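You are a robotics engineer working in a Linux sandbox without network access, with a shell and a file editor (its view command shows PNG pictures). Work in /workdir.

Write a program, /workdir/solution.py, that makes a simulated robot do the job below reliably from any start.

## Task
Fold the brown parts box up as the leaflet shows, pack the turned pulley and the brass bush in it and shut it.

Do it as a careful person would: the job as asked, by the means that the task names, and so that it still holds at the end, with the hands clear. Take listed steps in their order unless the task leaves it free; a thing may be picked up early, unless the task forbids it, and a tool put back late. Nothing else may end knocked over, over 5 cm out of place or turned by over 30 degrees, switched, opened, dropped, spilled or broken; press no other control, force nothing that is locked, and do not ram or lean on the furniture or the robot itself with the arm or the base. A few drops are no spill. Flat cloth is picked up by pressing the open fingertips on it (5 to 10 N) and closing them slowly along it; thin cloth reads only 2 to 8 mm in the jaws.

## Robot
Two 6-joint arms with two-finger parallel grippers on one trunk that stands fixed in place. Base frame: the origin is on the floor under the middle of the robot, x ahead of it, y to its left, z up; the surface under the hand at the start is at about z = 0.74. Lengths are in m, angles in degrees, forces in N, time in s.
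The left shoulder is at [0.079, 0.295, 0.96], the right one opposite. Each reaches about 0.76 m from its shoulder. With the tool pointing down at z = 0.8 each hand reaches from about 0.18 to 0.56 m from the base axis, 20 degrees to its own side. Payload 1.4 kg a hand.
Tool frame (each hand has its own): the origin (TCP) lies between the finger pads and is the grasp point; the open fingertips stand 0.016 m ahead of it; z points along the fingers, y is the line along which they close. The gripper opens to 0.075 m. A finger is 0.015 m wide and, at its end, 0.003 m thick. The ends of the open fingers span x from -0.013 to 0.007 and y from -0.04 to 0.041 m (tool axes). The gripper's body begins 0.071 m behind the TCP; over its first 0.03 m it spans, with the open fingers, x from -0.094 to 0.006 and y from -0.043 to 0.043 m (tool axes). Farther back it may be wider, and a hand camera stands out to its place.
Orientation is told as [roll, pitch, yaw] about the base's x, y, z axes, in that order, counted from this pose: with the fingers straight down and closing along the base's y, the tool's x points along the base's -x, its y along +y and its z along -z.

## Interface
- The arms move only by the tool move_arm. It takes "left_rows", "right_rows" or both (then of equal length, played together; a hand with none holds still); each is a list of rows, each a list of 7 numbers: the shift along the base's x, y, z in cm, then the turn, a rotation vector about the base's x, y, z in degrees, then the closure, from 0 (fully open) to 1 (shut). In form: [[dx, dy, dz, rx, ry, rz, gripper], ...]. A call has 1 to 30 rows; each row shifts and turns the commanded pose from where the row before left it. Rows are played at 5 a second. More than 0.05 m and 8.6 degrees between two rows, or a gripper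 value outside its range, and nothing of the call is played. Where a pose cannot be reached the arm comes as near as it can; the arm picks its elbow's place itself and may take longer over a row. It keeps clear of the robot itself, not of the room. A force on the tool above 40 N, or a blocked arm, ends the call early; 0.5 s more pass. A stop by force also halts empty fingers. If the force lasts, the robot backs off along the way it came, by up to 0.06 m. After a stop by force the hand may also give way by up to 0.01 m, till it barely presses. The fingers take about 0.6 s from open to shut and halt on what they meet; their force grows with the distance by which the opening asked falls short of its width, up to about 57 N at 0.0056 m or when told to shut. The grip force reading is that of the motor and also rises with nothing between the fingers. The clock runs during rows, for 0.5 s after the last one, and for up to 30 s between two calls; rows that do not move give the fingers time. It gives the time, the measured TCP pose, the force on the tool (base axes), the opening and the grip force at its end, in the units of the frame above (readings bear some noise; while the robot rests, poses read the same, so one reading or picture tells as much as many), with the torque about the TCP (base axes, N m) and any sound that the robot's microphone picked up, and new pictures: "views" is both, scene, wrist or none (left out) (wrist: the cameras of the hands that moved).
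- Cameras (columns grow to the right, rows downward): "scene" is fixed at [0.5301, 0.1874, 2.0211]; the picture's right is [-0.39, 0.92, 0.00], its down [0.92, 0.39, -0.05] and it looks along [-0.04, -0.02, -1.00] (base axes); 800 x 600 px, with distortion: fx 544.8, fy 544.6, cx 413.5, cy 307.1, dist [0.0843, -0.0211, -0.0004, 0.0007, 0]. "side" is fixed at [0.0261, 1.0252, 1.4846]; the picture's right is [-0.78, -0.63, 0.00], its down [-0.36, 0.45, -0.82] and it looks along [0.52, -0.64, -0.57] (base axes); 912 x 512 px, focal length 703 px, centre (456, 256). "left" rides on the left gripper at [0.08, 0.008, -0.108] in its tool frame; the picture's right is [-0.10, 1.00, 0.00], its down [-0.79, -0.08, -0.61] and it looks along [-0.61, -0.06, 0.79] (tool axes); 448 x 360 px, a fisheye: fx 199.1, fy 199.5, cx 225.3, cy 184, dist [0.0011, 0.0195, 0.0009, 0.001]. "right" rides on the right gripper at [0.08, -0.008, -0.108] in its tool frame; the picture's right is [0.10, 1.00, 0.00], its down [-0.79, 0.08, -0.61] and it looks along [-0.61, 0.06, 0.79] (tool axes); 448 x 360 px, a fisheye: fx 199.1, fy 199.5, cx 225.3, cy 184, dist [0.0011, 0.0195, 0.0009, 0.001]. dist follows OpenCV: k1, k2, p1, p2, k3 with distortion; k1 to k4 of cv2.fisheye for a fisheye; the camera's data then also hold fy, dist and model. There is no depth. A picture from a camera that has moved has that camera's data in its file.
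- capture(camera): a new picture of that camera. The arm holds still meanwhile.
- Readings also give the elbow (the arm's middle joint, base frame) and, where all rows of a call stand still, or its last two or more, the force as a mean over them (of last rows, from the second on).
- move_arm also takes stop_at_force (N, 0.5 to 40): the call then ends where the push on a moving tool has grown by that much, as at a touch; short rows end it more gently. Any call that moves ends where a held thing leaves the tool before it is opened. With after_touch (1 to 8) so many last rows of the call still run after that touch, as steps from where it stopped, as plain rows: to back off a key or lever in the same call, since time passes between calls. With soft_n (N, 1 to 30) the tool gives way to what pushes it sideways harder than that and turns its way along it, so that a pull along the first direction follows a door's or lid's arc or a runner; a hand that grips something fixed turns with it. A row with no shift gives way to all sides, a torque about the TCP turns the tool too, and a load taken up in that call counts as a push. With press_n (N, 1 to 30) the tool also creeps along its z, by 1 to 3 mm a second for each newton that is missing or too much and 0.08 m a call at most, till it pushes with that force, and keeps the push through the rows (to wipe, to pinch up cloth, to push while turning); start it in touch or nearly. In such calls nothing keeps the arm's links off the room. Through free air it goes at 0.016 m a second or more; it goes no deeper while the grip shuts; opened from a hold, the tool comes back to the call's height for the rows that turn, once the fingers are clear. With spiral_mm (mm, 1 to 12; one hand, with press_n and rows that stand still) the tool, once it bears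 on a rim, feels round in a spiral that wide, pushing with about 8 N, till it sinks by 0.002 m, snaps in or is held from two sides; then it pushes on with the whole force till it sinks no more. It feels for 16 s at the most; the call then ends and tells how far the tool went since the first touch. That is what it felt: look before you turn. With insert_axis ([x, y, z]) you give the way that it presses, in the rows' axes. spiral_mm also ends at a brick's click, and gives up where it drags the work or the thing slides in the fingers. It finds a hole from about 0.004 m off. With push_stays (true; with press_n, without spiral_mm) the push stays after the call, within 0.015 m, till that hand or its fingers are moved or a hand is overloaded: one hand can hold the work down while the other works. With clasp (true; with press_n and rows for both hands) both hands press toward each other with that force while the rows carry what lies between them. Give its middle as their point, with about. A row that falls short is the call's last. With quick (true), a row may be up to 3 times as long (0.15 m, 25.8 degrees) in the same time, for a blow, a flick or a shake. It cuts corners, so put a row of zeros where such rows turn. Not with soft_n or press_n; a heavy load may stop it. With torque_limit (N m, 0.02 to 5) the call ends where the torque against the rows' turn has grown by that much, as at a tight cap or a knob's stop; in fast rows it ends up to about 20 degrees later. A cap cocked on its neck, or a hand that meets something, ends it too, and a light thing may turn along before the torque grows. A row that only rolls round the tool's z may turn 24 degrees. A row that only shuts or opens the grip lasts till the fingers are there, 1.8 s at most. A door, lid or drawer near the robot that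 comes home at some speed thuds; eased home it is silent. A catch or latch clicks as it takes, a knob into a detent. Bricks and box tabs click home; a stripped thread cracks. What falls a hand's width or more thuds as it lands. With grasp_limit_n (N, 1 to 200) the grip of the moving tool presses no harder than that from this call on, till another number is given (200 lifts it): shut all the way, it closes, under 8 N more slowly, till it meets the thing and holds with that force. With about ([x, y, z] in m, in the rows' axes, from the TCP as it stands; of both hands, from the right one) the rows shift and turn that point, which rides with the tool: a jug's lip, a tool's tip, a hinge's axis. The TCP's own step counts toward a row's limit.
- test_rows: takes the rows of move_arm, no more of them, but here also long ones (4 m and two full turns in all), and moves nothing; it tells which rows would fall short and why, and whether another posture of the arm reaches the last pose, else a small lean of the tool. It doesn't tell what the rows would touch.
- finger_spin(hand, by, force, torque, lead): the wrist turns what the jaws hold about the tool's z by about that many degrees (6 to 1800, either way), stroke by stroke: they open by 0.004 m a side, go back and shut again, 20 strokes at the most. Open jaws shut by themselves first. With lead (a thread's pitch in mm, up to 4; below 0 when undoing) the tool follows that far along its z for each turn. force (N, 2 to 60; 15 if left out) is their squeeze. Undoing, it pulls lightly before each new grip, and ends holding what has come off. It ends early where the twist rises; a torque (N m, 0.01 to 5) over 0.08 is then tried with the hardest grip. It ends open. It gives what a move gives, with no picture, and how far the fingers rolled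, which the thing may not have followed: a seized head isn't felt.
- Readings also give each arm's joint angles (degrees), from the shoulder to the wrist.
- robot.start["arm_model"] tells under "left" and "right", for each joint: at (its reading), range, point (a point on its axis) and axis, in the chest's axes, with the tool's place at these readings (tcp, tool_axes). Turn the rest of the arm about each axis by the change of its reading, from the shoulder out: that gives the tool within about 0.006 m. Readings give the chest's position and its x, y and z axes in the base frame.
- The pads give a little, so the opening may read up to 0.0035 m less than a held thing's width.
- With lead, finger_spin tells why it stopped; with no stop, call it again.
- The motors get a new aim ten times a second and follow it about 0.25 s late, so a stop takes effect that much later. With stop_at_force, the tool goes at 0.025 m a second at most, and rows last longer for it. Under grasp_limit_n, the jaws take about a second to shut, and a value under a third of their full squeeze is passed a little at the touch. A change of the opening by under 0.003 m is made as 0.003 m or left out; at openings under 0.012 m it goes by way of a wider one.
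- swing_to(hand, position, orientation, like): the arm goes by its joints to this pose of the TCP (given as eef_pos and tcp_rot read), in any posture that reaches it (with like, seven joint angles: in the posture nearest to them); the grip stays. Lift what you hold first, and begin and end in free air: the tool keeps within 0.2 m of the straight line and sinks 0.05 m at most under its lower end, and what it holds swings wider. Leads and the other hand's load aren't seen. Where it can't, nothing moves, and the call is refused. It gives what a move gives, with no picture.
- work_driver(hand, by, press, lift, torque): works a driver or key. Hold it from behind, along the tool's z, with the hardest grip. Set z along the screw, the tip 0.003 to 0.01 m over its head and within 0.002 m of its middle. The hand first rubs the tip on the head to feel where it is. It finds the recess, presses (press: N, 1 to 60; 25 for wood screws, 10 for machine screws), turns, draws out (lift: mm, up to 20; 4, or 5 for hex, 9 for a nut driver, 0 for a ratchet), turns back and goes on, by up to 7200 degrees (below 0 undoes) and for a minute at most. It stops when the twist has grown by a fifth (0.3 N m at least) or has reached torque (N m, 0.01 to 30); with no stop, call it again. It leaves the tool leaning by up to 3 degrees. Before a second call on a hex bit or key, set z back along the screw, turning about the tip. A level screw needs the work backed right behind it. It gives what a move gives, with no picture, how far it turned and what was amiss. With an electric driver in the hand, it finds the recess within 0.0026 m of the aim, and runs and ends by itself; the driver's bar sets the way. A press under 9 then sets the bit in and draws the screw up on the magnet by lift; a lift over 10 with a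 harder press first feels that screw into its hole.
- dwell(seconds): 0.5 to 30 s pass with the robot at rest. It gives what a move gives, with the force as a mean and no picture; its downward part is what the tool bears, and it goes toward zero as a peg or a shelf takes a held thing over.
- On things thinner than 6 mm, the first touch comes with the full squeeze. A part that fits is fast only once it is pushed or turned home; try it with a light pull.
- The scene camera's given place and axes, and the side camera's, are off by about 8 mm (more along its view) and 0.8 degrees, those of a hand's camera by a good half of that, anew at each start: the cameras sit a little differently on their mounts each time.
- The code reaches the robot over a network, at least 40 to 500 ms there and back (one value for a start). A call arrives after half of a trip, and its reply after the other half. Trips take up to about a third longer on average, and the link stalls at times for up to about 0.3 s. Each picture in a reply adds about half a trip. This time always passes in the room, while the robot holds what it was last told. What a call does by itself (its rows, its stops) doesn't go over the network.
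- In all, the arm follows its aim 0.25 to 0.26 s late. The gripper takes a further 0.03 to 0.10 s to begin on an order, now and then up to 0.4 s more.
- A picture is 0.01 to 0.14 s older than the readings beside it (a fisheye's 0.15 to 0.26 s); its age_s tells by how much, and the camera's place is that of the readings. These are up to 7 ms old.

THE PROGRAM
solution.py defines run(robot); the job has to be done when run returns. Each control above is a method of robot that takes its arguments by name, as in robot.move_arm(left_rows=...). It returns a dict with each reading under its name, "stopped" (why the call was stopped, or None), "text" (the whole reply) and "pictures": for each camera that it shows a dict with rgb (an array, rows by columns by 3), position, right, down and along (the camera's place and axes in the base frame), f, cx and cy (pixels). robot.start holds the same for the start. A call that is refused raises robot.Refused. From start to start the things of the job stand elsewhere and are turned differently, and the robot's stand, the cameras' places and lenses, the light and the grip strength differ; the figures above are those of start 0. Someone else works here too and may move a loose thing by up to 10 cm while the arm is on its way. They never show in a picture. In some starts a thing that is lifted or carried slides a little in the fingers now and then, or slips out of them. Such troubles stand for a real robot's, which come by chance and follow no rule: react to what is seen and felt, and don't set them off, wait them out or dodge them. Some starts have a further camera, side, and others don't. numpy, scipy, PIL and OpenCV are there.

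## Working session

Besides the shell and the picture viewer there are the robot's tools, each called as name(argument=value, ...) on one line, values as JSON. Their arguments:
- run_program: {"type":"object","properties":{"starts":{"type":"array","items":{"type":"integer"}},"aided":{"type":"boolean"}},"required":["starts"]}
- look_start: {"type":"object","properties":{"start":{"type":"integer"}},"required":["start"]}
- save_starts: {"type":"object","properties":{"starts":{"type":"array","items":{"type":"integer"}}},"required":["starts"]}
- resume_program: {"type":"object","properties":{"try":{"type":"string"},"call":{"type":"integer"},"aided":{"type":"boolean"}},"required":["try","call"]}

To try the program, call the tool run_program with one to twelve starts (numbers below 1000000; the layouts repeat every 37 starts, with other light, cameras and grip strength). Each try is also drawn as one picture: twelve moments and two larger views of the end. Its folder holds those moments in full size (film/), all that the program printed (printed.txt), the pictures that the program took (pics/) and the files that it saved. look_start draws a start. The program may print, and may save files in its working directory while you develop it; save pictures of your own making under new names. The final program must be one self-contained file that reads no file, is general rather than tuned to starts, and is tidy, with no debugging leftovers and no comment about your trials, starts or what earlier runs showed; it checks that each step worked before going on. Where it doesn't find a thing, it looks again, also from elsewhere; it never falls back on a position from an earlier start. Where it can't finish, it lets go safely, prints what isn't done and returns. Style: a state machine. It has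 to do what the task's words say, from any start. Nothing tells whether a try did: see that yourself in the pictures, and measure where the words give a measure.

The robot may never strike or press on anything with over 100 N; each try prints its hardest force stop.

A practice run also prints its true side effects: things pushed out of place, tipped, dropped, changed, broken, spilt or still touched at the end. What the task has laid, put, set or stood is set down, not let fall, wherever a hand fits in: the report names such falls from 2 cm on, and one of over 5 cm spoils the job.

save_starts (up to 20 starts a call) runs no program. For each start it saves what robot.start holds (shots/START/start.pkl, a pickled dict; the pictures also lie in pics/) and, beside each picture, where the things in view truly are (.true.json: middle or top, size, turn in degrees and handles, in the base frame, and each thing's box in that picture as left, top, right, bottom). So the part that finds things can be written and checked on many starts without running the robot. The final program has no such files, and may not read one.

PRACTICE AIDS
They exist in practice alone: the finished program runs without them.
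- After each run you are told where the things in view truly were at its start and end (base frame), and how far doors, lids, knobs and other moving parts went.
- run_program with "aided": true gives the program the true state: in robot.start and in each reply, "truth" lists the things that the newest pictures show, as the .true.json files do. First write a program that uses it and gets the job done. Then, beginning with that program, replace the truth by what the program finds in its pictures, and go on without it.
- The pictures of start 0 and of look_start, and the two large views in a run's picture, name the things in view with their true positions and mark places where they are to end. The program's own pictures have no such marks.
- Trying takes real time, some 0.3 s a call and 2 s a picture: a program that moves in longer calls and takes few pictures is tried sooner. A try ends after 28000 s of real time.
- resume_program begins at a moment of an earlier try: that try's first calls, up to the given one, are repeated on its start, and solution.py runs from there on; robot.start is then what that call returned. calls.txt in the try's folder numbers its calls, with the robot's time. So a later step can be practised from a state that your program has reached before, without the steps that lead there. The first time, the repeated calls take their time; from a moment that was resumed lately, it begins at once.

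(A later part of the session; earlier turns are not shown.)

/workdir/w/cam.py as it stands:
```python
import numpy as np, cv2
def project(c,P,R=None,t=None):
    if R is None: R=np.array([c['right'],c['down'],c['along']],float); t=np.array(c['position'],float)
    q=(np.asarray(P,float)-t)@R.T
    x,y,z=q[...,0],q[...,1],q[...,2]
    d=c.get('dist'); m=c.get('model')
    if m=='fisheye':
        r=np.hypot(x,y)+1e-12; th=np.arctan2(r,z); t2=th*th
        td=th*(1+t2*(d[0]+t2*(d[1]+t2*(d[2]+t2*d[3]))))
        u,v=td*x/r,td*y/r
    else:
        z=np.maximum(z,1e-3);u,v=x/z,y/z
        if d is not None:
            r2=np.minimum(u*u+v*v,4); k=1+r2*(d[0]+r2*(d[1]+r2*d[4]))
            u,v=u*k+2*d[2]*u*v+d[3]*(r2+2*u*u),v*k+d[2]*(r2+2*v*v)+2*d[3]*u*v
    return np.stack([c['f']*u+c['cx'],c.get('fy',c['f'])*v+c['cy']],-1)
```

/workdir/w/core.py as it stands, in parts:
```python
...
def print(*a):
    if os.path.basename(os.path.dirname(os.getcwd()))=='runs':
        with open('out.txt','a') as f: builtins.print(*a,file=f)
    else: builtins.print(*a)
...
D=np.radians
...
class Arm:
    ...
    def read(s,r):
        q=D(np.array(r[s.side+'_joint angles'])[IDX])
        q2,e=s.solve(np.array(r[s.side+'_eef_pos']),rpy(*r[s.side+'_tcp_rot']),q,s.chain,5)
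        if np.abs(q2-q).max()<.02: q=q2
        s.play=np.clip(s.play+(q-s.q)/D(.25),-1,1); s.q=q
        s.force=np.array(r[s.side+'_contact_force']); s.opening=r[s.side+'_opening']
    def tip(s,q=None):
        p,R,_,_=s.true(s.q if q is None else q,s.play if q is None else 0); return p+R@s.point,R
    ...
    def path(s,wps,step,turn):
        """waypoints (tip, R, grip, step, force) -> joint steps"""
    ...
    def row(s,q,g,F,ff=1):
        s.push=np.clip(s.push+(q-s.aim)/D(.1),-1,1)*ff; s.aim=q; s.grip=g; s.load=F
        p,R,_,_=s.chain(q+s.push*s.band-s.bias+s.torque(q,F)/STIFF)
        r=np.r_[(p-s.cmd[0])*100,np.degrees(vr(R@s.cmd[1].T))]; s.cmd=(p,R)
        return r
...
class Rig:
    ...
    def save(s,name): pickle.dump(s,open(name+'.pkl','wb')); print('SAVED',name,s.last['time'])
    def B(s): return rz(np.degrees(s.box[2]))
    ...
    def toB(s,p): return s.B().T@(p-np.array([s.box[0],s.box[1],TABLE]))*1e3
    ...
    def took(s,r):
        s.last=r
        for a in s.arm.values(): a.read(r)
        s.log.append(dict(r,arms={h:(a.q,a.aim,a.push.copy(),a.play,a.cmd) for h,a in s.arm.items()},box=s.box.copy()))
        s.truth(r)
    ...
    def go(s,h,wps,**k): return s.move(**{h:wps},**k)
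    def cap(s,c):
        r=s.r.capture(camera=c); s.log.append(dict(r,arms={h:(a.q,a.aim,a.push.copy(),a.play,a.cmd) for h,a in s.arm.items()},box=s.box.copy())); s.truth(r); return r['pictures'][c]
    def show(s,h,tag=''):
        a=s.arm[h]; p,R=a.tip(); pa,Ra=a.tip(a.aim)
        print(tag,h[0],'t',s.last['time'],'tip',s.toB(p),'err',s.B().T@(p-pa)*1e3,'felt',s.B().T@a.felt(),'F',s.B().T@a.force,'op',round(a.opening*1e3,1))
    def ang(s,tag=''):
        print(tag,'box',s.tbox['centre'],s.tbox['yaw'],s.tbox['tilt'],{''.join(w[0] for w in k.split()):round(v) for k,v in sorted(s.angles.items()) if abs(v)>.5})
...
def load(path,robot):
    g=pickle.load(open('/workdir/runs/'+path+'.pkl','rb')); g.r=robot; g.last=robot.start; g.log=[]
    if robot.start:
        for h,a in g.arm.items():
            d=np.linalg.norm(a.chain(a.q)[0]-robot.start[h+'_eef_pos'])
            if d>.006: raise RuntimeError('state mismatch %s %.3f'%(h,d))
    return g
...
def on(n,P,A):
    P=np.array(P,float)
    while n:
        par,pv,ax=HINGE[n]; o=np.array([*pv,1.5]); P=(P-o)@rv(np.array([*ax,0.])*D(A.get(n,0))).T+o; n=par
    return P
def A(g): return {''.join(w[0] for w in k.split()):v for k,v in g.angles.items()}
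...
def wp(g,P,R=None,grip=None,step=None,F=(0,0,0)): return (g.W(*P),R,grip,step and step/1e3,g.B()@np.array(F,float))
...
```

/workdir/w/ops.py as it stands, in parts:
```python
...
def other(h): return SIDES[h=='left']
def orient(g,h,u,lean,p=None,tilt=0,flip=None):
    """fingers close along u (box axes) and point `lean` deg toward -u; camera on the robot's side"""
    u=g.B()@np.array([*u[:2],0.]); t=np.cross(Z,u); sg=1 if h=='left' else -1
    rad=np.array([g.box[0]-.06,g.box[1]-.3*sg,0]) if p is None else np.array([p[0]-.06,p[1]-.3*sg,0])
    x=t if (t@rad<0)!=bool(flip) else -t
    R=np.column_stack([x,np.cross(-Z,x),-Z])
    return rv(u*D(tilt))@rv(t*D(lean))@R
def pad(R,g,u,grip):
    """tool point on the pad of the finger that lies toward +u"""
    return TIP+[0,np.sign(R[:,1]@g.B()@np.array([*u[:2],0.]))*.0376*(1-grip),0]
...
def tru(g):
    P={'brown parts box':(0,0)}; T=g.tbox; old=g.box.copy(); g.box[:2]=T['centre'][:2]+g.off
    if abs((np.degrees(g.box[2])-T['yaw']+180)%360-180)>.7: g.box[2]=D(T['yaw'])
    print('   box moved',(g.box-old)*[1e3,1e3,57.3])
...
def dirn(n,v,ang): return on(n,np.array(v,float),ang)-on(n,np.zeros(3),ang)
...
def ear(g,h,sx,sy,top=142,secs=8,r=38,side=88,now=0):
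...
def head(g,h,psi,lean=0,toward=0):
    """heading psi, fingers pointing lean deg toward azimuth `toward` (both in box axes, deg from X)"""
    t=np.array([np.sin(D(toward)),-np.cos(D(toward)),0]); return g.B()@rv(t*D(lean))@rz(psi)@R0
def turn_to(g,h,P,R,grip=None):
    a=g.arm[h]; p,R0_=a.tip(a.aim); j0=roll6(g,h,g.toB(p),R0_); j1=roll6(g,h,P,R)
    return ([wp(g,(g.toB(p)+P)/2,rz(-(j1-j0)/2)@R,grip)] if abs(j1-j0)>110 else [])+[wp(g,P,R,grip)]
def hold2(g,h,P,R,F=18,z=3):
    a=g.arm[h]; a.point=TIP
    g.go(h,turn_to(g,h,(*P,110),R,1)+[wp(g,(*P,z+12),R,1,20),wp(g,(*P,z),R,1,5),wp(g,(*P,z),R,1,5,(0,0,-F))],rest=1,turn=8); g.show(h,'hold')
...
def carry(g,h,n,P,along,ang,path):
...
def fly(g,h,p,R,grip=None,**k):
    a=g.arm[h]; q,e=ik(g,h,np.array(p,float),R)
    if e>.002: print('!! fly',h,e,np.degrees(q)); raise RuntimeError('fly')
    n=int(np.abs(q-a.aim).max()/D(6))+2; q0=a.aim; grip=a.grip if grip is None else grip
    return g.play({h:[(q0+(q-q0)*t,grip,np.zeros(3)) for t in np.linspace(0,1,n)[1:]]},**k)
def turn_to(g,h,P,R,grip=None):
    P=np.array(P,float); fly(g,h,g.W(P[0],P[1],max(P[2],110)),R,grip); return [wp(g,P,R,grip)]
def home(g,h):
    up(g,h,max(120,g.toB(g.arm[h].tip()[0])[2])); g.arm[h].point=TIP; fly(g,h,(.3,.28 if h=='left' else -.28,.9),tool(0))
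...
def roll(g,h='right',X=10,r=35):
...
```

```bash
cd /workdir; /workdir/w/o | head -70
```

```text
== runs/033_start10
  File "solution.py", line 5, in run
    g=load('032_start10/ears',robot); h='right'; a=g.arm[h]; o='left'
  File "/workdir/w/core.py", line 183, in load
    if d>.006: raise RuntimeError('state mismatch %s %.3f'%(h,d))
               ^^^^^^^^^^^^^^^^^^^^^^^^^^^^^^^^^^^^^^^^^^^^^^^^^^
RuntimeError: state mismatch left 0.006
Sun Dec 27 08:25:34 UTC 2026cut: runs/033_start10/out.txt: No such file or directory
grep: runs/033_start10/out.txt: No such file or directory
```

```bash
cd /workdir; cat > solution.py <<'EOF'
import sys,os
sys.path.insert(0,'/workdir/w')
from ops import *
def run(robot):
    g=load('031_start10/sides',robot); h='right'; a=g.arm[h]
    for p,q in (((.46,-.23),(.46,-.37)),((.417,-.137),(.36,-.36))):
        p,q=np.array([*p,TABLE+.004]),np.array([*q,TABLE+.004]); p[:2]+=g.off; d=(q-p)/np.linalg.norm(q-p); R=rz(np.degrees(np.arctan2(d[1],d[0])))@R0
        fly(g,h,p-d*.045+Z*.12,R,.6); g.go(h,[(p-d*.045,R,.6,.015),(q-d*.025,R,.6,.012),(q-d*.035+Z*.12,R,.6)])
    carry(g,'right','rs',(127,0),(-1,0),{'rs':90},[(.385,0,D(-90))]); home(g,'right')
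    for h,sx in (('right',1),('left',-1)):
        for sy in (-1,1):
            o=other(h); hold2(g,o,(-sx*70,-sy*100),head(g,o,0 if sx>0 else 180,20,0 if sx>0 else 180),18); tru(g)
            ear(g,h,sx,sy,now=A(g)['lr'[sx>0]+'fb'[sy>0]+'e'],top=148 if sy>0 else 140); tru(g); home(g,h); home(g,o)
    g.save('earsA')
    carry(g,'left','ls',(-127,0),(1,0),{'ls':91},[(.37,-.04,D(-50))]); home(g,'left')
    carry(g,'right','ls',(-127,0),(1,0),{'ls':91},[(.36,-.06,0)]); home(g,'right'); g.ang(); g.save('ears')
    h='right'; a=g.arm[h]; o='left'
    hold2(g,o,(-25,15),head(g,o,0,15,-90),18); tru(g)
    R=orient(g,h,(0,-1),15,g.W(0,-184,0)); g.go(h,turn_to(g,h,(0,-190,100),R,.5)); g.save('pre')
    o=np.array([0,-123,0.]); u=np.array([0,-1,0.]); L=60.6; a.point=pad(R,g,u,.5)
    for lean,N in ((15,9),(8,9),(15,13),(22,9)):
        R=orient(g,h,u,lean,g.W(*(o+u*L)))
        W=[wp(g,o+u*(L+10)+Z*12,R,.5,20),wp(g,o+u*(L+7),R,.5,5),wp(g,o+u*(L+7),R,.5,5,-5*Z),wp(g,o+u*L,R,.5,4,-5*Z-2*u),wp(g,o+u*L,R,.5,4,-5*Z-N*u)]
        g.go(h,W); g.show(h,'bite %d %d'%(lean,N))
        for t in (5,10,16,22,28,34,40,46,52):
            d=u*np.cos(D(t))+Z*np.sin(D(t)); nn=Z*np.cos(D(t))-u*np.sin(D(t)); g.go(h,[wp(g,o+d*L,R,.5,6,-N*d+nn*min(1.5,t/20))]); B=A(g); g.show(h,'%d: %.0f %.0f %.0f'%(t,B['fw'],B['wt'],B['iw']))
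            if g.toB(a.tip()[0])[1]>-140: break
        g.go(h,[wp(g,o+d*L,R,.5,6,-4*d),wp(g,o+u*(L+3)+Z*20,R,.5,8,-1*u),wp(g,o+u*(L+12)+Z*3,R,.5,8)]); g.ang('poked')
        if A(g)['wt']>3: break
    g.save('poked')
EOF
```

```text
(no output)
```

resume_program(try="031_start10", call=46, aided=true)

```text
start 10: the program crashed; ended at 170 s after 2 calls; force stops 0; side effects: none; picture: runs/034_start10/film.png
truly, at the start (base frame, m): brown parts box middle [0.341, 0.069, 0.741], turned -101.0 degrees; turned pulley middle [0.417, -0.137, 0.748], turned 157.0 degrees; brown parts box inside top [0.343, 0.068, 0.743], turned -101.0 degrees; brass bush middle [0.46, -0.23, 0.749], turned 157.0 degrees; brown parts box right back ear middle [0.405, -0.066, 0.741], turned to 0.0 degrees (shut 90.0, open 0.0); brown parts box right side middle [0.319, -0.05, 0.741], turned to -0.0 degrees (shut 90.0, open 0.0); brown parts box front wall middle [0.252, 0.085, 0.741], turned to -0.0 degrees (shut 90.0, open 0.0); brown parts box left side middle [0.364, 0.187, 0.741], turned to -0.0 degrees (shut 90.0, open 0.0); brown parts box wall top middle [0.22, 0.091, 0.741], turned to -0.0 degrees (shut 90.0, open 0.0); brown parts box left front ear middle [0.277, 0.203, 0.741], turned to -0.0 degrees (shut 90.0, open 0.0); brown parts box right lid wing middle [0.498, -0.07, 0.741], turned to 0.0 degrees (shut 90.0, open 0.0); brown parts box right front ear middle [0.233, -0.034, 0.741], turned to -0.0 degrees (shut 90.0, open 0.0); brown parts box back wall middle [0.431, 0.052, 0.741], turned to -0.0 degrees (shut 90.0, open 0.0); brown parts box inner wall middle [0.189, 0.097, 0.741], turned to -0.0 degrees (shut 90.0, open 0.0); brown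 parts box left back ear middle [0.45, 0.171, 0.741], turned to 0.0 degrees (shut 90.0, open 0.0); brown parts box lid middle [0.515, 0.036, 0.741], turned to -0.0 degrees (shut 90.0, open 0.0)
truly, at the end (base frame, m): brown parts box middle [0.341, 0.069, 0.741], turned -101.0 degrees; turned pulley middle [0.417, -0.137, 0.748], turned 157.0 degrees; brown parts box inside top [0.343, 0.069, 0.743], turned -101.0 degrees; brass bush middle [0.453, -0.365, 0.749], turned 137.0 degrees; brown parts box left front ear middle [0.276, 0.186, 0.77], turned to -22.3 degrees (shut 90.0, open 0.0); brown parts box left side middle [0.358, 0.159, 0.771], turned to 89.3 degrees (shut 90.0, open 0.0); brown parts box left back ear middle [0.444, 0.155, 0.77], turned to -22.2 degrees (shut 90.0, open 0.0); brown parts box front wall middle [0.252, 0.086, 0.742], turned to 0.0 degrees (shut 90.0, open 0.0); brown parts box wall top middle [0.22, 0.092, 0.742], turned to 0.0 degrees (shut 90.0, open 0.0); brown parts box inner wall middle [0.189, 0.098, 0.742], turned to 0.0 degrees (shut 90.0, open 0.0); brown parts box right lid wing middle [0.497, -0.07, 0.742], turned to 0.0 degrees (shut 90.0, open 0.0); brown parts box back wall middle [0.431, 0.052, 0.742], turned to 0.1 degrees (shut 90.0, open 0.0); brown parts box right back ear middle [0.407, -0.046, 0.77], turned to -17.7 degrees (shut 90.0, open 0.0); brown parts box left lid wing middle [0.537, 0.142, 0.742], turned to 0.0 degrees (shut 90.0, open 0.0); brown parts box right front ear middle [0.238, -0.015, 0.77], turned to -17.7 degrees (shut 90.0, open 0.0); brown parts box right side middle [0.324, -0.022, 0.771], turned to 88.1 degrees (shut 90.0, open 0.0)
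truly, parts that move: brown parts box right back ear turns from 90 (shut) to 0 (open) degrees: 0 at the start, -17.7 to 0 on the way, -17.7 at the end; brown parts box right side turns from 90 (shut) to 0 (open) degrees: -0 at the start, -0 to 88.1 on the way, 88.1 at the end; brown parts box front wall turns from 90 (shut) to 0 (open) degrees: -0 at the start, -0 to -0 on the way, 0 at the end; brown parts box left side turns from 90 (shut) to 0 (open) degrees: -0 at the start, -0 to 89.3 on the way, 89.3 at the end; brown parts box wall top turns from 90 (shut) to 0 (open) degrees: -0 at the start, -0 to -0 on the way, 0 at the end; brown parts box left front ear turns from 90 (shut) to 0 (open) degrees: -0 at the start, -22.3 to -0 on the way, -22.3 at the end; brown parts box right lid wing turns from 90 (shut) to 0 (open) degrees: 0 at the start, 0 to 0 on the way, 0 at the end; brown parts box right front ear turns from 90 (shut) to 0 (open) degrees: -0 at the start, -17.7 to -0 on the way, -17.7 at the end
Traceback (most recent call last):
  File "solution.py", line 8, in run
    fly(g,h,p-d*.045+Z*.12,R,.6); g.go(h,[(p-d*.045,R,.6,.015),(q-d*.025,R,.6,.012),(q-d*.035+Z*.12,R,.6)])
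    ~~~^^^^^^^^^^^^^^^^^^^^^^^^^
  File "/workdir/w/ops.py", line 118, in fly
    if e>.002: print('!! fly',h,e,np.degrees(q)); raise RuntimeError('fly')
                                                  ^^^^^^^^^^^^^^^^^^^^^^^^^
RuntimeError: fly
```

```bash
cd /workdir; /workdir/w/o | sed -n '/SAVED ears /,$p' | head -70
```

```text
(no output)
```

```bash
cd /workdir; cat > w/dry.py <<'EOF'
import sys,os,re
sys.path.insert(0,'/workdir/w'); os.chdir('/tmp')
import core,ops,numpy as np
class Dry:
    start={}
    def dwell(s,**k): return None
def play(s,paths,rest=0,views='none',ff=1,**k):
    for h,p in paths.items():
        for st in p: s.arm[h].row(*st)
        s.arm[h].q=s.arm[h].aim.copy(); s.arm[h].opening=.0752*(1-s.arm[h].grip)
    s.last=dict(time=0,text='',stopped=None); return s.last
ops._play=play; core.Rig.took=lambda s,r:None; core.Rig.cap=lambda s,c:None; core.Rig.save=lambda s,n:print('--',n); core.Rig.show=lambda *a:None; core.Rig.ang=lambda *a:None; ops.tru=lambda g:None
ns={}; exec(open('/workdir/solution.py').read(),ns); ns['run'](Dry())
EOF
sed -i 's/R=rz(np.degrees(np.arctan2(d\[1\],d\[0\])))@R0/R=rz(np.degrees(np.arctan2(d[1],d[0]))+180)@R0/' solution.py; python w/dry.py 2>&1 | uniq | head -40
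```

```text
!! clearance [-0.1 24.4]
!! clearance [ 0.9 89.7]
!! clearance [ 2.9 53.4]
!! clearance [ 1.7 53.4]
!! clearance [ 4.4 22.8]
!! clearance [ 4.6 82.3]
!! clearance [ 5.3 52. ]
!! clearance [ 5. 52.]
!! clearance [ 4.9 52. ]
-- earsA
-- ears
-- pre
-- poked
```

resume_program(try="031_start10", call=46, aided=true)

```text
start 10: the program crashed; ended at 517 s after 144 calls; force stops 1, the hardest at 40 N; side effects: pk box is still touched; pk box inner is still touched; picture: runs/035_start10/film.png
truly, at the start (base frame, m): brown parts box middle [0.341, 0.069, 0.741], turned -101.0 degrees; turned pulley middle [0.417, -0.137, 0.748], turned 157.0 degrees; brown parts box inside top [0.343, 0.068, 0.743], turned -101.0 degrees; brass bush middle [0.46, -0.23, 0.749], turned 157.0 degrees; brown parts box right back ear middle [0.405, -0.066, 0.741], turned to 0.0 degrees (shut 90.0, open 0.0); brown parts box right side middle [0.319, -0.05, 0.741], turned to -0.0 degrees (shut 90.0, open 0.0); brown parts box front wall middle [0.252, 0.085, 0.741], turned to -0.0 degrees (shut 90.0, open 0.0); brown parts box left side middle [0.364, 0.187, 0.741], turned to -0.0 degrees (shut 90.0, open 0.0); brown parts box wall top middle [0.22, 0.091, 0.741], turned to -0.0 degrees (shut 90.0, open 0.0); brown parts box left front ear middle [0.277, 0.203, 0.741], turned to -0.0 degrees (shut 90.0, open 0.0); brown parts box right lid wing middle [0.498, -0.07, 0.741], turned to 0.0 degrees (shut 90.0, open 0.0); brown parts box right front ear middle [0.233, -0.034, 0.741], turned to -0.0 degrees (shut 90.0, open 0.0); brown parts box back wall middle [0.431, 0.052, 0.741], turned to -0.0 degrees (shut 90.0, open 0.0); brown parts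 box inner wall middle [0.189, 0.097, 0.741], turned to -0.0 degrees (shut 90.0, open 0.0); brown parts box left back ear middle [0.45, 0.171, 0.741], turned to 0.0 degrees (shut 90.0, open 0.0); brown parts box lid middle [0.515, 0.036, 0.741], turned to -0.0 degrees (shut 90.0, open 0.0)
truly, at the end (base frame, m): brown parts box middle [0.357, -0.065, 0.741], turned -1.0 degrees; turned pulley middle [0.348, -0.365, 0.748], turned 149.0 degrees; brown parts box inside top [0.357, -0.063, 0.743], turned -1.0 degrees; brass bush middle [0.448, -0.37, 0.749], turned 133.0 degrees; brown parts box inner wall middle [0.354, -0.22, 0.742], turned to 0.3 degrees (shut 90.0, open 0.0); brown parts box wall top middle [0.354, -0.188, 0.742], turned to 0.2 degrees (shut 90.0, open 0.0); brown parts box left back ear middle [0.296, -0.001, 0.77], turned to 82.7 degrees (shut 90.0, open 0.0); brown parts box left side middle [0.266, -0.063, 0.771], turned to 90.4 degrees (shut 90.0, open 0.0); brown parts box back wall middle [0.359, 0.026, 0.742], turned to 0.1 degrees (shut 90.0, open 0.0); brown parts box front wall middle [0.355, -0.155, 0.742], turned to 0.0 degrees (shut 90.0, open 0.0); brown parts box left front ear middle [0.293, -0.126, 0.77], turned to 82.0 degrees (shut 90.0, open 0.0); brown parts box right back ear middle [0.421, -0.005, 0.771], turned to 84.8 degrees (shut 90.0, open 0.0); brown parts box right side middle [0.449, -0.066, 0.771], turned to 88.7 degrees (shut 90.0, open 0.0); brown parts box right front ear middle [0.419, -0.128, 0.771], turned to 82.5 degrees (shut 90.0, open 0.0); brown parts box lid middle [0.36, 0.112, 0.742], turned to -0.1 degrees (shut 90.0, open 0.0); brown parts box left lid wing middle [0.253, 0.117, 0.742], turned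 to 0.4 degrees (shut 90.0, open 0.0)
truly, parts that move: brown parts box right back ear turns from 90 (shut) to 0 (open) degrees: 0 at the start, -17.7 to 144.1 on the way, 84.8 at the end; brown parts box right side turns from 90 (shut) to 0 (open) degrees: -0 at the start, -0 to 92 on the way, 88.7 at the end; brown parts box front wall turns from 90 (shut) to 0 (open) degrees: -0 at the start, -0.5 to 8.1 on the way, 0 at the end; brown parts box left side turns from 90 (shut) to 0 (open) degrees: -0 at the start, -0 to 92 on the way, 90.4 at the end; brown parts box wall top turns from 90 (shut) to 0 (open) degrees: -0 at the start, -0 to 13.4 on the way, 0.2 at the end; brown parts box left front ear turns from 90 (shut) to 0 (open) degrees: -0 at the start, -22.9 to 138.8 on the way, 82 at the end; brown parts box right lid wing turns from 90 (shut) to 0 (open) degrees: 0 at the start, 0 to 1.3 on the way, 1.3 at the end; brown parts box right front ear turns from 90 (shut) to 0 (open) degrees: -0 at the start, -17.7 to 139.8 on the way, 82.5 at the end
Traceback (most recent call last):
  File "solution.py", line 24, in run
    g.go(h,W); g.show(h,'bite %d %d'%(lean,N))
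    ~~~~^^^^^
  File "/workdir/w/core.py", line 141, in go
    def go(s,h,wps,**k): return s.move(**{h:wps},**k)
                                ~~~~~~^^^^^^^^^^^^^^^
  File "/workdir/w/core.py", line 140, in move
    return s.play({h:s.arm[h].path(w,step,turn) for h,w in(('left',left),('right',right)) if w},**k)
           ~~~~~~^^^^^^^^^^^^^^^^^^^^^^^^^^^^^^^^^^^^^^^^^^^^^^^^^^^^^^^^^^^^^^^^^^^^^^^^^^^^^^^^^^^
  File "/workdir/w/ops.py", line 80, in play
    r=_play(s,paths,*a,**k)
  File "/workdir/w/core.py", line 127, in play
    raise RuntimeError('stopped')
RuntimeError: stopped
```

```bash
cd /workdir; /workdir/w/o | sed -n '/SAVED ears /,$p' | head -70; tail -5 runs/035*/out.txt
```

```text
SAVED ears 474.0
hold l t 480.8 tip [-27.2  17.2   0.6] err [-2.2  2.2 -2.4] felt [  0.2   0.5 -16.1] F [ 0.8 -0.5 19.7] op 0.0
   box moved [0. 0. 0.]
SAVED pre 482.9
bite 15 9 r t 486.4 tip [  -0.8 -190.8    0.8] err [-0.8 -7.2  0.8] felt [-0.3 10.4 -8.5] F [  0.  -12.9  13.2] op 37.8
5: 2 0 0 r t 487.4 tip [   0.6 -179.6    4.5] err [ 0.6  3.8 -0.8] felt [-0.2  7.7  0.1] F [ 0.  -7.6 -2. ] op 37.8
10: 3 1 1 r t 488.3 tip [   1.7 -179.2    9.2] err [ 1.7  3.5 -1.3] felt [-0.2  7.7 -0.5] F [-0.3 -7.2 -1.4] op 37.8
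16: 4 4 3 r t 489.4 tip [   1.8 -178.3   15.2] err [ 1.8  3.  -1.6] felt [-0.2  7.9 -1.8] F [-0.9 -8.5  0.3] op 37.8
22: 5 5 5 r t 490.5 tip [   2.  -177.2   20.4] err [ 2.   2.  -2.3] felt [-0.3  8.  -2.7] F [ 0.1 -8.7 -0.2] op 37.8
28: 6 8 7 r t 491.5 tip [   1.9 -175.5   26.8] err [ 1.9  1.  -1.7] felt [-0.3  8.1 -3.4] F [ 0.2 -9.  -0.2] op 37.8
34: 6 10 9 r t 492.6 tip [   2.  -173.2   31.3] err [ 2.  -0.  -2.6] felt [-0.4  7.9 -3.7] F [ 0.5 -9.8  1.2] op 37.8
40: 6 12 11 r t 493.7 tip [   1.7 -170.9   35. ] err [ 1.7 -1.5 -4. ] felt [-0.4  7.8 -3.8] F [-0.6 -9.2  1.1] op 37.8
46: 7 12 12 r t 494.7 tip [   2.  -169.4   38. ] err [ 2.  -4.3 -5.6] felt [-0.5  7.8 -4.3] F [-0.2 -9.3  0.9] op 37.8
52: 7 13 13 r t 495.8 tip [   1.8 -167.9   40.9] err [ 1.8 -7.6 -6.9] felt [-0.4  7.8 -4.2] F [-0.7 -9.3  1.8] op 37.8
poked box [0.357, -0.065, 0.741] -1.0 0 {'lbe': 83, 'lfe': 82, 'ls': 90, 'rbe': 85, 'rfe': 82, 'rlw': 1, 'rs': 89}
bite 8 9 r t 501.4 tip [   1.8 -178.3    0.6] err [1.8 5.3 0.6] felt [-0.   8.  -4.2] F [-1.6 -8.1  6.9] op 37.8
5: 2 0 0 r t 502.4 tip [   2.  -178.     3.8] err [ 2.   5.3 -1.5] felt [-0.1  7.8  0.4] F [-0.5 -7.  -2.1] op 37.5
10: 3 1 1 r t 503.3 tip [   2.2 -177.7    8.6] err [ 2.2  5.  -2. ] felt [-0.1  7.8  0. ] F [ 0.1 -6.2 -0.7] op 37.5
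16: 4 3 2 r t 504.4 tip [   2.2 -177.1   13.8] err [ 2.2  4.2 -2.9] felt [-0.1  7.9 -0.9] F [-0.5 -6.  -1.1] op 37.5
22: 6 5 4 r t 505.5 tip [   2.1 -175.7   20.3] err [ 2.1  3.4 -2.4] felt [-0.1  7.9 -1.2] F [-0.5 -7.4 -0.7] op 37.8
28: 6 6 6 r t 506.5 tip [   2.2 -174.6   24.8] err [ 2.2  2.  -3.7] felt [-0.1  8.  -2. ] F [-1.7 -8.1 -0.7] op 37.8
34: 6 9 8 r t 507.6 tip [   2.  -172.6   30. ] err [ 2.   0.7 -3.9] felt [-0.2  7.9 -2.1] F [ 0.7 -9.   0.9] op 37.8
40: 7 11 10 r t 508.7 tip [   2.  -170.3   35.2] err [ 2.  -0.9 -3.7] felt [-0.2  7.8 -2.5] F [-0.9 -9.   0.2] op 37.8
46: 8 12 11 r t 509.7 tip [   2.  -168.7   38.3] err [ 2.  -3.7 -5.3] felt [-0.2  7.8 -3.5] F [-0.2 -9.   0.4] op 37.8
52: 8 13 12 r t 510.8 tip [   2.2 -167.7   40.4] err [ 2.2 -7.3 -7.4] felt [-0.3  7.7 -2.3] F [ 0.6 -7.9  0.9] op 37.8
poked box [0.357, -0.065, 0.741] -1.0 0 {'lbe': 83, 'lfe': 82, 'ls': 90, 'rbe': 85, 'rfe': 82, 'rlw': 1, 'rs': 89}
   >> 516.6 ['stopped in row 11 (right hand): the force on the tool passed its limit at 40 N (the readings are from after the stop); the commanded pose is now the measured one']
STOP stopped in row 11 (right hand): the force on the tool passed its limit at 40 N (the readings are from after the stop); the commanded pose is now the measured one
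  File "/workdir/w/core.py", line 140, in move
    return s.play({h:s.arm[h].path(w,step,turn) for h,w in(('left',left),('right',right)) if w},**k)
           ~~~~~~^^^^^^^^^^^^^^^^^^^^^^^^^^^^^^^^^^^^^^^^^^^^^^^^^^^^^^^^^^^^^^^^^^^^^^^^^^^^^^^^^^^
  File "/workdir/w/ops.py", line 80, in play
    r=_play(s,paths,*a,**k)
  File "/workdir/w/core.py", line 127, in play
    raise RuntimeError('stopped')
RuntimeError: stopped
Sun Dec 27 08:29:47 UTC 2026
earsA: call 147 442.6 s move_arm
ears: call 163 474.0 s move_arm
pre: call 167 482.9 s move_arm
46: 8 12 11 r t 509.7 tip [   2.  -168.7   38.3] err [ 2.  -3.7 -5.3] felt [-0.2  7.8 -3.5] F [-0.2 -9.   0.4] op 37.8
52: 8 13 12 r t 510.8 tip [   2.2 -167.7   40.4] err [ 2.2 -7.3 -7.4] felt [-0.3  7.7 -2.3] F [ 0.6 -7.9  0.9] op 37.8
poked box [0.357, -0.065, 0.741] -1.0 0 {'lbe': 83, 'lfe': 82, 'ls': 90, 'rbe': 85, 'rfe': 82, 'rlw': 1, 'rs': 89}
   >> 516.6 ['stopped in row 11 (right hand): the force on the tool passed its limit at 40 N (the readings are from after the stop); the commanded pose is now the measured one']
STOP stopped in row 11 (right hand): the force on the tool passed its limit at 40 N (the readings are from after the stop); the commanded pose is now the measured one
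```

```bash
cd /workdir
cat >> w/ops.py <<'EOF'
def poke(g,h,o,u,L,n,top=50,N=9,lean=9,secs=4):
    a=g.arm[h]; o=np.array([*o,0.]); u=np.array([*u,0.]); R=orient(g,h,u,lean,g.W(*(o+u*L))); a.point=pad(R,g,u,.5)
    W=[wp(g,o+u*(L+10)+Z*12,R,.5,20),wp(g,o+u*(L+5),R,.5,5),wp(g,o+u*(L+5),R,.5,5,-3*Z),wp(g,o+u*L,R,.5,4,-3*Z-2*u),wp(g,o+u*L,R,.5,4,-4*Z-N*u)]
    g.go(h,W); g.show(h,'bite'); t0=0; lead=0
    def at(t,N,T):
        d=u*np.cos(D(t))+Z*np.sin(D(t)); nn=Z*np.cos(D(t))-u*np.sin(D(t)); return wp(g,o+d*L,R,.5,6,-N*d+nn*T)
    for t1 in (top/2,top,top):
        g.go(h,[at(t,np.interp(t,[10,30],[N,6.5]),min(1.5,t/15)+lead) for t in np.linspace(t0,t1,int((t1-t0)/4)+2)[1:]],rest=1); t0=t1
        v=g.toB(a.tip()[0])-o; now=np.degrees(np.arctan2(v[2],v@u)); lead+=(t1-now)*.08; g.show(h,'lift %.0f r %.0f lead %.1f'%(now,np.hypot(v[2],v@u),lead)); g.ang()
    g.took(g.r.dwell(seconds=secs)); g.ang('held')
    d=u*np.cos(D(top))+Z*np.sin(D(top)); g.go(h,[at(top,2,0),wp(g,o+d*(L+15),R,.5,8),wp(g,o+u*(L+15)+Z*d[2]*L,R,.5,12)]); g.ang('poked')
def curl(g,h='right'):
    a=g.arm[h]; lean=30; u=np.array([0,-1.,0]); R=orient(g,h,u,lean,g.W(0,-184,0)); a.point=pad(R,g,u,.5); B=A(g)
    W=[wp(g,(0,-200,20),R,.5,12),wp(g,(0,-195,3),R,.5,8)]; f=u*np.sin(D(lean))+Z*np.cos(D(lean))
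    for t in (0,10,20,30,40,50,60,66):
        ang=dict(fw=t,wt=B['wt']+min(t,20)*.45,iw=B['iw']+min(t,20)*.4); E=on('iw',(0,-183.6,0),ang); ab=sum(ang.values())
        d=dirn('iw',u,ang); P=E-20*(f if ab<90-lean else d); P[2]=max(P[2],3); W.append(wp(g,P,R,.5,8,dirn('iw',Z,ang)*1.5*(t>0)))
    g.go(h,W); g.took(g.r.dwell(seconds=3)); g.ang('curl')
    p=g.toB(a.tip(a.aim)[0]); g.go(h,[wp(g,p+(0,-80,5),R,.5,15)]); g.ang()
EOF
cat > solution.py <<'EOF'
import sys,os
sys.path.insert(0,'/workdir/w')
from ops import *
def run(robot):
    g=load('035_start10/pre',robot); h='right'
    poke(g,h,(0,-123),(0,-1),60.6,'iw',top=60); g.save('poked'); curl(g); g.save('curl')
    g.go('left',[wp(g,(-25,15,3)),wp(g,(-25,15,8))]); home(g,'left'); hold2(g,'left',(-25,100),head(g,'left',0,15,-90),18); g.ang()
    roll(g); home(g,'right'); home(g,'left'); g.ang(); g.save('front'); g.cap('side')
EOF
python w/dry.py 2>&1 | uniq | head -40
```

```text
-- poked
-- curl
-- roll
{'right back ear': 84.8, 'right side': 88.8, 'front wall': 0.1, 'left side': 90.5, 'wall top': 1.1, 'left front ear': 82.0, 'right lid wing': 1.3, 'right front ear': 82.5, 'back wall': 0.1, 'inner wall': -0.0, 'left back ear': 82.8, 'lid': 0.0, 'left lid wing': 0.4, 'lid flap': -0.0}
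-- front
```

resume_program(try="035_start10", call=167, aided=true)

```text
start 10: the program ran to its end; ended at 558 s after 39 calls; force stops 0; side effects: none; picture: runs/036_start10/film.png
truly, at the start (base frame, m): brown parts box middle [0.341, 0.069, 0.741], turned -101.0 degrees; turned pulley middle [0.417, -0.137, 0.748], turned 157.0 degrees; brown parts box inside top [0.343, 0.068, 0.743], turned -101.0 degrees; brass bush middle [0.46, -0.23, 0.749], turned 157.0 degrees; brown parts box right back ear middle [0.405, -0.066, 0.741], turned to 0.0 degrees (shut 90.0, open 0.0); brown parts box right side middle [0.319, -0.05, 0.741], turned to -0.0 degrees (shut 90.0, open 0.0); brown parts box front wall middle [0.252, 0.085, 0.741], turned to -0.0 degrees (shut 90.0, open 0.0); brown parts box left side middle [0.364, 0.187, 0.741], turned to -0.0 degrees (shut 90.0, open 0.0); brown parts box wall top middle [0.22, 0.091, 0.741], turned to -0.0 degrees (shut 90.0, open 0.0); brown parts box left front ear middle [0.277, 0.203, 0.741], turned to -0.0 degrees (shut 90.0, open 0.0); brown parts box right lid wing middle [0.498, -0.07, 0.741], turned to 0.0 degrees (shut 90.0, open 0.0); brown parts box right front ear middle [0.233, -0.034, 0.741], turned to -0.0 degrees (shut 90.0, open 0.0); brown parts box back wall middle [0.431, 0.052, 0.741], turned to -0.0 degrees (shut 90.0, open 0.0); brown parts box inner wall middle [0.189, 0.097, 0.741], turned to -0.0 degrees (shut 90.0, open 0.0); brown parts box left back ear middle [0.45, 0.171, 0.741], turned to 0.0 degrees (shut 90.0, open 0.0); brown parts box lid middle [0.515, 0.036, 0.741], turned to -0.0 degrees (shut 90.0, open 0.0)
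truly, at the end (base frame, m): brown parts box middle [0.357, -0.066, 0.742], turned -1.0 degrees; turned pulley middle [0.348, -0.365, 0.748], turned 149.0 degrees; brown parts box inside top [0.357, -0.065, 0.743], turned -1.0 degrees; brass bush middle [0.448, -0.37, 0.749], turned 133.0 degrees; brown parts box inner wall middle [0.353, -0.221, 0.745], turned to 0.0 degrees (shut 90.0, open 0.0); brown parts box lid flap middle [0.363, 0.191, 0.742], turned to -0.0 degrees (shut 90.0, open 0.0); brown parts box wall top middle [0.354, -0.189, 0.744], turned to -0.2 degrees (shut 90.0, open 0.0); brown parts box left front ear middle [0.293, -0.127, 0.771], turned to 81.9 degrees (shut 90.0, open 0.0); brown parts box front wall middle [0.355, -0.157, 0.743], turned to 2.0 degrees (shut 90.0, open 0.0); brown parts box left lid wing middle [0.253, 0.115, 0.742], turned to 0.4 degrees (shut 90.0, open 0.0); brown parts box right front ear middle [0.418, -0.13, 0.771], turned to 82.7 degrees (shut 90.0, open 0.0); brown parts box lid middle [0.361, 0.11, 0.742], turned to 0.1 degrees (shut 90.0, open 0.0); brown parts box left side middle [0.265, -0.064, 0.771], turned to 90.0 degrees (shut 90.0, open 0.0); brown parts box right lid wing middle [0.469, 0.11, 0.742], turned to 1.2 degrees (shut 90.0, open 0.0); brown parts box right side middle [0.449, -0.069, 0.771], turned to 88.7 degrees (shut 90.0, open 0.0); brown parts box back wall middle [0.359, 0.024, 0.742], turned to -0.0 degrees (shut 90.0, open 0.0)
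truly, parts that move: brown parts box right back ear turns from 90 (shut) to 0 (open) degrees: 0 at the start, -17.7 to 144.1 on the way, 84.8 at the end; brown parts box right side turns from 90 (shut) to 0 (open) degrees: -0 at the start, -0 to 92 on the way, 88.7 at the end; brown parts box front wall turns from 90 (shut) to 0 (open) degrees: -0 at the start, -0.5 to 11.2 on the way, 2 at the end; brown parts box left side turns from 90 (shut) to 0 (open) degrees: -0 at the start, -0 to 92 on the way, 90 at the end; brown parts box wall top turns from 90 (shut) to 0 (open) degrees: -0 at the start, -0.2 to 14.9 on the way, -0.2 at the end; brown parts box left front ear turns from 90 (shut) to 0 (open) degrees: -0 at the start, -22.9 to 138.8 on the way, 81.9 at the end; brown parts box right lid wing turns from 90 (shut) to 0 (open) degrees: 0 at the start, 0 to 1.3 on the way, 1.2 at the end; brown parts box right front ear turns from 90 (shut) to 0 (open) degrees: -0 at the start, -17.7 to 139.8 on the way, 82.7 at the end
```

```bash
cd /workdir; /workdir/w/o | sed -e "s/'//g" -e 's/box \[.*\] .* {/{/' -e 's/ F \[.*\] op/ op/' | head -80
```

```text
== runs/036_start10
bite r t 486.2 tip [   0.7 -179.7    0.5] err [0.7 3.9 0.5] felt [ 0.   8.2 -4. ] op 37.8
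lift 29 r 60 lead 0.1 r t 488.7 tip [   1.9 -175.5   28.7] err [ 1.9  0.  -1.6] felt [-0.2  6.2 -1.2] op 37.8
 {fw: 8, iw: 6, lbe: 83, lfe: 82, ls: 90, rbe: 85, rfe: 82, rlw: 1, rs: 89, wt: 7}
lift 47 r 64 lead 1.1 r t 491.2 tip [   1.4 -166.3   47. ] err [  1.4 -13.   -5.4] felt [-0.3  6.9 -2.1] op 37.8
 {fw: 11, iw: 13, lbe: 83, lfe: 82, ls: 90, rbe: 85, rfe: 82, rlw: 1, rs: 89, wt: 14}
lift 49 r 65 lead 2.0 r t 492.4 tip [   1.5 -165.1   48.9] err [  1.5 -11.8  -3.6] felt [-0.3  7.6 -2.6] op 37.8
 {fw: 11, iw: 14, lbe: 83, lfe: 82, ls: 90, rbe: 85, rfe: 82, rlw: 1, rs: 89, wt: 15}
held {fw: 11, iw: 14, lbe: 83, lfe: 82, ls: 90, rbe: 85, rfe: 82, rlw: 1, rs: 89, wt: 15}
poked {fw: 1, lbe: 83, lfe: 82, ls: 90, rbe: 85, rfe: 82, rlw: 1, rs: 89}
SAVED poked 499.4
curl {fw: 2, lbe: 83, lfe: 82, ls: 90, rbe: 85, rfe: 82, rlw: 1, rs: 89}
 {fw: 2, lbe: 83, lfe: 82, ls: 90, rbe: 85, rfe: 82, rlw: 1, rs: 89}
SAVED curl 511.4
hold l t 523.5 tip [-28.3 101.7   0.6] err [-3.3  1.7 -2.4] felt [  0.4   0.8 -15.4] op 0.0
 {fw: 2, lbe: 83, lfe: 82, ls: 90, rbe: 85, rfe: 82, rlw: 1, rs: 89}
45 0 r t 527.9 tip [   6.5 -159.4   55.9] err [-3.5 -0.2 -0.2] felt [0.3 0.5 0.5] op 60.2
 {fw: 2, lbe: 83, lfe: 82, ls: 90, rbe: 85, rfe: 82, rlw: 1, rs: 89}
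60 10 r t 529.7 tip [  11.6 -130.9   78.7] err [1.6 1.9 3.4] felt [-0.   1.4 -1.1] op 60.2
 {fw: 2, lbe: 83, lfe: 82, ls: 90, rbe: 85, rfe: 82, rlw: 1, rs: 89}
72 25 r t 531.6 tip [ 10.6 -98.8  85.1] err [0.6 4.5 1.6] felt [0.2 1.  0.1] op 60.2
 {fw: 2, lbe: 83, lfe: 82, ls: 90, rbe: 85, rfe: 82, rlw: 1, rs: 89}
78 45 r t 533.3 tip [ 12.4 -72.2  83.5] err [2.4 6.2 2. ] felt [-0.2  1.2 -1.5] op 55.2
 {fw: 2, lbe: 83, lfe: 82, ls: 90, rbe: 85, rfe: 82, rlw: 1, rs: 89}
80 65 r t 534.6 tip [  7.5 -63.9  69.3] err [-2.5  1.1 -3.3] felt [ 0.2  0.5 -0.4] op 55.2
 {fw: 2, lbe: 83, lfe: 82, ls: 90, rbe: 85, rfe: 82, rlw: 1, rs: 89}
82 85 r t 535.8 tip [  7.4 -61.5  53. ] err [-2.6 -5.7 -7.2] felt [ 0.   0.6 -0.7] op 55.2
 {fw: 2, lbe: 83, lfe: 82, ls: 90, rbe: 85, rfe: 82, rlw: 1, rs: 89}
85 100 r t 537.4 tip [  7.4 -57.1  41.5] err [ -2.6 -11.5 -10.2] felt [-0.3  0.9 -1.5] op 43.1
 {fw: 2, lbe: 83, lfe: 82, ls: 90, rbe: 85, rfe: 82, rlw: 1, rs: 89}
88 112 r t 538.4 tip [  8.4 -58.6  32.9] err [ -1.6 -14.1  -9.5] felt [-0.4  1.  -2.4] op 46.2
 {fw: 2, lbe: 83, lfe: 82, ls: 90, rbe: 85, rfe: 82, rlw: 1, rs: 89}
90 125 r t 539.5 tip [  8.3 -61.   26.6] err [ -1.7 -15.8  -8.7] felt [-0.3  0.3 -1.5] op 42.0
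 {fw: 2, lbe: 83, lfe: 82, ls: 90, rbe: 85, rfe: 82, rlw: 1, rs: 89}
90 140 r t 540.9 tip [  8.  -68.4  21.7] err [ -2.  -20.4  -8.4] felt [-0.2  0.7 -1.3] op 35.0
 {fw: 2, lbe: 83, lfe: 82, ls: 90, rbe: 85, rfe: 82, rlw: 1, rs: 89}
90 152 r t 542.0 tip [  7.8 -69.4  22.5] err [ -2.2 -18.6  -5.1] felt [-0.5 -0.3 -1.9] op 28.0
 {fw: 2, lbe: 83, lfe: 82, ls: 90, rbe: 85, rfe: 82, rlw: 1, rs: 89}
90 162 r t 542.8 tip [  7.6 -74.   22.2] err [ -2.4 -20.4  -3.9] felt [-0.5 -0.3 -1.4] op 22.1
 {fw: 2, lbe: 83, lfe: 82, ls: 90, rbe: 85, rfe: 82, rlw: 1, rs: 89}
90 170 r t 544.2 tip [  4.8 -80.3  23. ] err [ -5.2 -24.5  -2.2] felt [-0.1  0.3 -0.5] op 17.1
 {fw: 2, lbe: 83, lfe: 82, ls: 90, rbe: 85, rfe: 82, rlw: 1, rs: 89}
SAVED roll 544.2
 {fw: 2, lbe: 83, lfe: 82, ls: 90, rbe: 85, rfe: 82, rlw: 1, rs: 89}
 r t 547.2 tip [ 12.5 -64.1  26.2] err [ 2.5 -5.3  1.8] felt [-0.3  1.1 -0.9] op 0.0
 {fw: 2, lbe: 83, lfe: 82, ls: 90, rbe: 85, rfe: 82, rlw: 1, rs: 89}
{right back ear: 84.8, right side: 88.7, front wall: 2.0, left side: 90.0, wall top: -0.2, left front ear: 82.0, right lid wing: 1.3, right front ear: 82.4, back wall: -0.0, inner wall: 0.0,
 {fw: 2, lbe: 83, lfe: 82, ls: 90, rbe: 85, rfe: 83, rlw: 1, rs: 89}
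 {fw: 2, lbe: 83, lfe: 82, ls: 90, rbe: 85, rfe: 83, rlw: 1, rs: 89}
SAVED front 558.0
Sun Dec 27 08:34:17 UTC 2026
poked: call 173 499.4 s move_arm
curl: call 176 511.4 s move_arm
roll: call 197 544.2 s move_arm
front: call 205 558.0 s move_arm
```

```bash
cd /workdir; python - <<'EOF'
s=open('w/ops.py').read()
s=s.replace("return wp(g,o+d*L,R,.5,6,-N*d+nn*T)","return wp(g,o+d*(L+grow*t/60),orient(g,h,u,lean-max(0,t-30)*.4,g.W(*(o+u*L))),.5,6,-N*d+nn*T)")
s=s.replace("def poke(g,h,o,u,L,n,top=50,N=9,lean=9,secs=4):","def poke(g,h,o,u,L,n,top=50,N=9,lean=9,secs=4,grow=0):")
s=s.replace("for t1 in (top/2,top,top):","for t1 in (top/2,top*.8,top,top):")
s=s.replace("g.go(h,[at(top,2,0),wp(g,o+d*(L+15),R,.5,8),wp(g,o+u*(L+15)+Z*d[2]*L,R,.5,12)])","g.go(h,[at(top,3,0),at(top*.75,2,0),at(top*.5,1,0),wp(g,o+u*(L+25)+Z*d[2]*L*.7,R,.5,12)])")
s=s.replace("    a=g.arm[h]; lean=30; u=np.array([0,-1.,0])","    assert A(g)['wt']>3 or 'Dry' in str(g.r)\n    a=g.arm[h]; lean=30; u=np.array([0,-1.,0])")
open('w/ops.py','w').write(s)
EOF
sed -i "s/top=60)/top=85,grow=4)/" solution.py; python w/dry.py 2>&1 | uniq | cut -c1-100 | head
```

```text
!! clearance [ 5.6 68.4]
-- poked
-- curl
-- roll
{'right back ear': 84.8, 'right side': 88.8, 'front wall': 0.1, 'left side': 90.5, 'wall top': 1.1, 
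-- front
```

resume_program(try="035_start10", call=167, aided=true)

```text
start 10: the program ran to its end; ended at 562 s after 40 calls; force stops 0; side effects: none; picture: runs/037_start10/film.png
truly, at the start (base frame, m): brown parts box middle [0.341, 0.069, 0.741], turned -101.0 degrees; turned pulley middle [0.417, -0.137, 0.748], turned 157.0 degrees; brown parts box inside top [0.343, 0.068, 0.743], turned -101.0 degrees; brass bush middle [0.46, -0.23, 0.749], turned 157.0 degrees; brown parts box right back ear middle [0.405, -0.066, 0.741], turned to 0.0 degrees (shut 90.0, open 0.0); brown parts box right side middle [0.319, -0.05, 0.741], turned to -0.0 degrees (shut 90.0, open 0.0); brown parts box front wall middle [0.252, 0.085, 0.741], turned to -0.0 degrees (shut 90.0, open 0.0); brown parts box left side middle [0.364, 0.187, 0.741], turned to -0.0 degrees (shut 90.0, open 0.0); brown parts box wall top middle [0.22, 0.091, 0.741], turned to -0.0 degrees (shut 90.0, open 0.0); brown parts box left front ear middle [0.277, 0.203, 0.741], turned to -0.0 degrees (shut 90.0, open 0.0); brown parts box right lid wing middle [0.498, -0.07, 0.741], turned to 0.0 degrees (shut 90.0, open 0.0); brown parts box right front ear middle [0.233, -0.034, 0.741], turned to -0.0 degrees (shut 90.0, open 0.0); brown parts box back wall middle [0.431, 0.052, 0.741], turned to -0.0 degrees (shut 90.0, open 0.0); brown parts box inner wall middle [0.189, 0.097, 0.741], turned to -0.0 degrees (shut 90.0, open 0.0); brown parts box left back ear middle [0.45, 0.171, 0.741], turned to 0.0 degrees (shut 90.0, open 0.0); brown parts box lid middle [0.515, 0.036, 0.741], turned to -0.0 degrees (shut 90.0, open 0.0)
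truly, at the end (base frame, m): brown parts box middle [0.357, -0.067, 0.742], turned -1.0 degrees; turned pulley middle [0.348, -0.365, 0.748], turned 149.0 degrees; brown parts box inside top [0.357, -0.065, 0.743], turned -1.0 degrees; brass bush middle [0.448, -0.37, 0.749], turned 133.0 degrees; brown parts box wall top middle [0.354, -0.165, 0.789], turned to 52.2 degrees (shut 90.0, open 0.0); brown parts box inner wall middle [0.355, -0.141, 0.81], turned to 40.4 degrees (shut 90.0, open 0.0); brown parts box lid flap middle [0.363, 0.191, 0.742], turned to -0.0 degrees (shut 90.0, open 0.0); brown parts box front wall middle [0.355, -0.147, 0.764], turned to 49.7 degrees (shut 90.0, open 0.0); brown parts box left front ear middle [0.293, -0.125, 0.771], turned to 87.0 degrees (shut 90.0, open 0.0); brown parts box left lid wing middle [0.253, 0.115, 0.742], turned to 0.4 degrees (shut 90.0, open 0.0); brown parts box right front ear middle [0.418, -0.128, 0.771], turned to 86.1 degrees (shut 90.0, open 0.0); brown parts box lid middle [0.361, 0.11, 0.742], turned to 0.1 degrees (shut 90.0, open 0.0); brown parts box left side middle [0.265, -0.064, 0.771], turned to 89.8 degrees (shut 90.0, open 0.0); brown parts box right lid wing middle [0.469, 0.11, 0.742], turned to 1.2 degrees (shut 90.0, open 0.0); brown parts box right side middle [0.449, -0.069, 0.771], turned to 88.7 degrees (shut 90.0, open 0.0); brown parts box back wall middle [0.359, 0.024, 0.742], turned to -0.0 degrees (shut 90.0, open 0.0)
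truly, parts that move: brown parts box right back ear turns from 90 (shut) to 0 (open) degrees: 0 at the start, 0 to 84.8 on the way, 84.7 at the end; brown parts box right side turns from 90 (shut) to 0 (open) degrees: -0 at the start, -0 to 91.7 on the way, 88.7 at the end; brown parts box front wall turns from 90 (shut) to 0 (open) degrees: -0 at the start, -0 to 89 on the way, 49.7 at the end; brown parts box left side turns from 90 (shut) to 0 (open) degrees: -0 at the start, -0 to 91.6 on the way, 89.8 at the end; brown parts box wall top turns from 90 (shut) to 0 (open) degrees: -0 at the start, -0 to 92.6 on the way, 52.2 at the end; brown parts box left front ear turns from 90 (shut) to 0 (open) degrees: -0 at the start, -0 to 99.7 on the way, 87 at the end; brown parts box right lid wing turns from 90 (shut) to 0 (open) degrees: 0 at the start, 0 to 1.2 on the way, 1.2 at the end; brown parts box right front ear turns from 90 (shut) to 0 (open) degrees: -0 at the start, -0 to 101.2 on the way, 86.1 at the end
```

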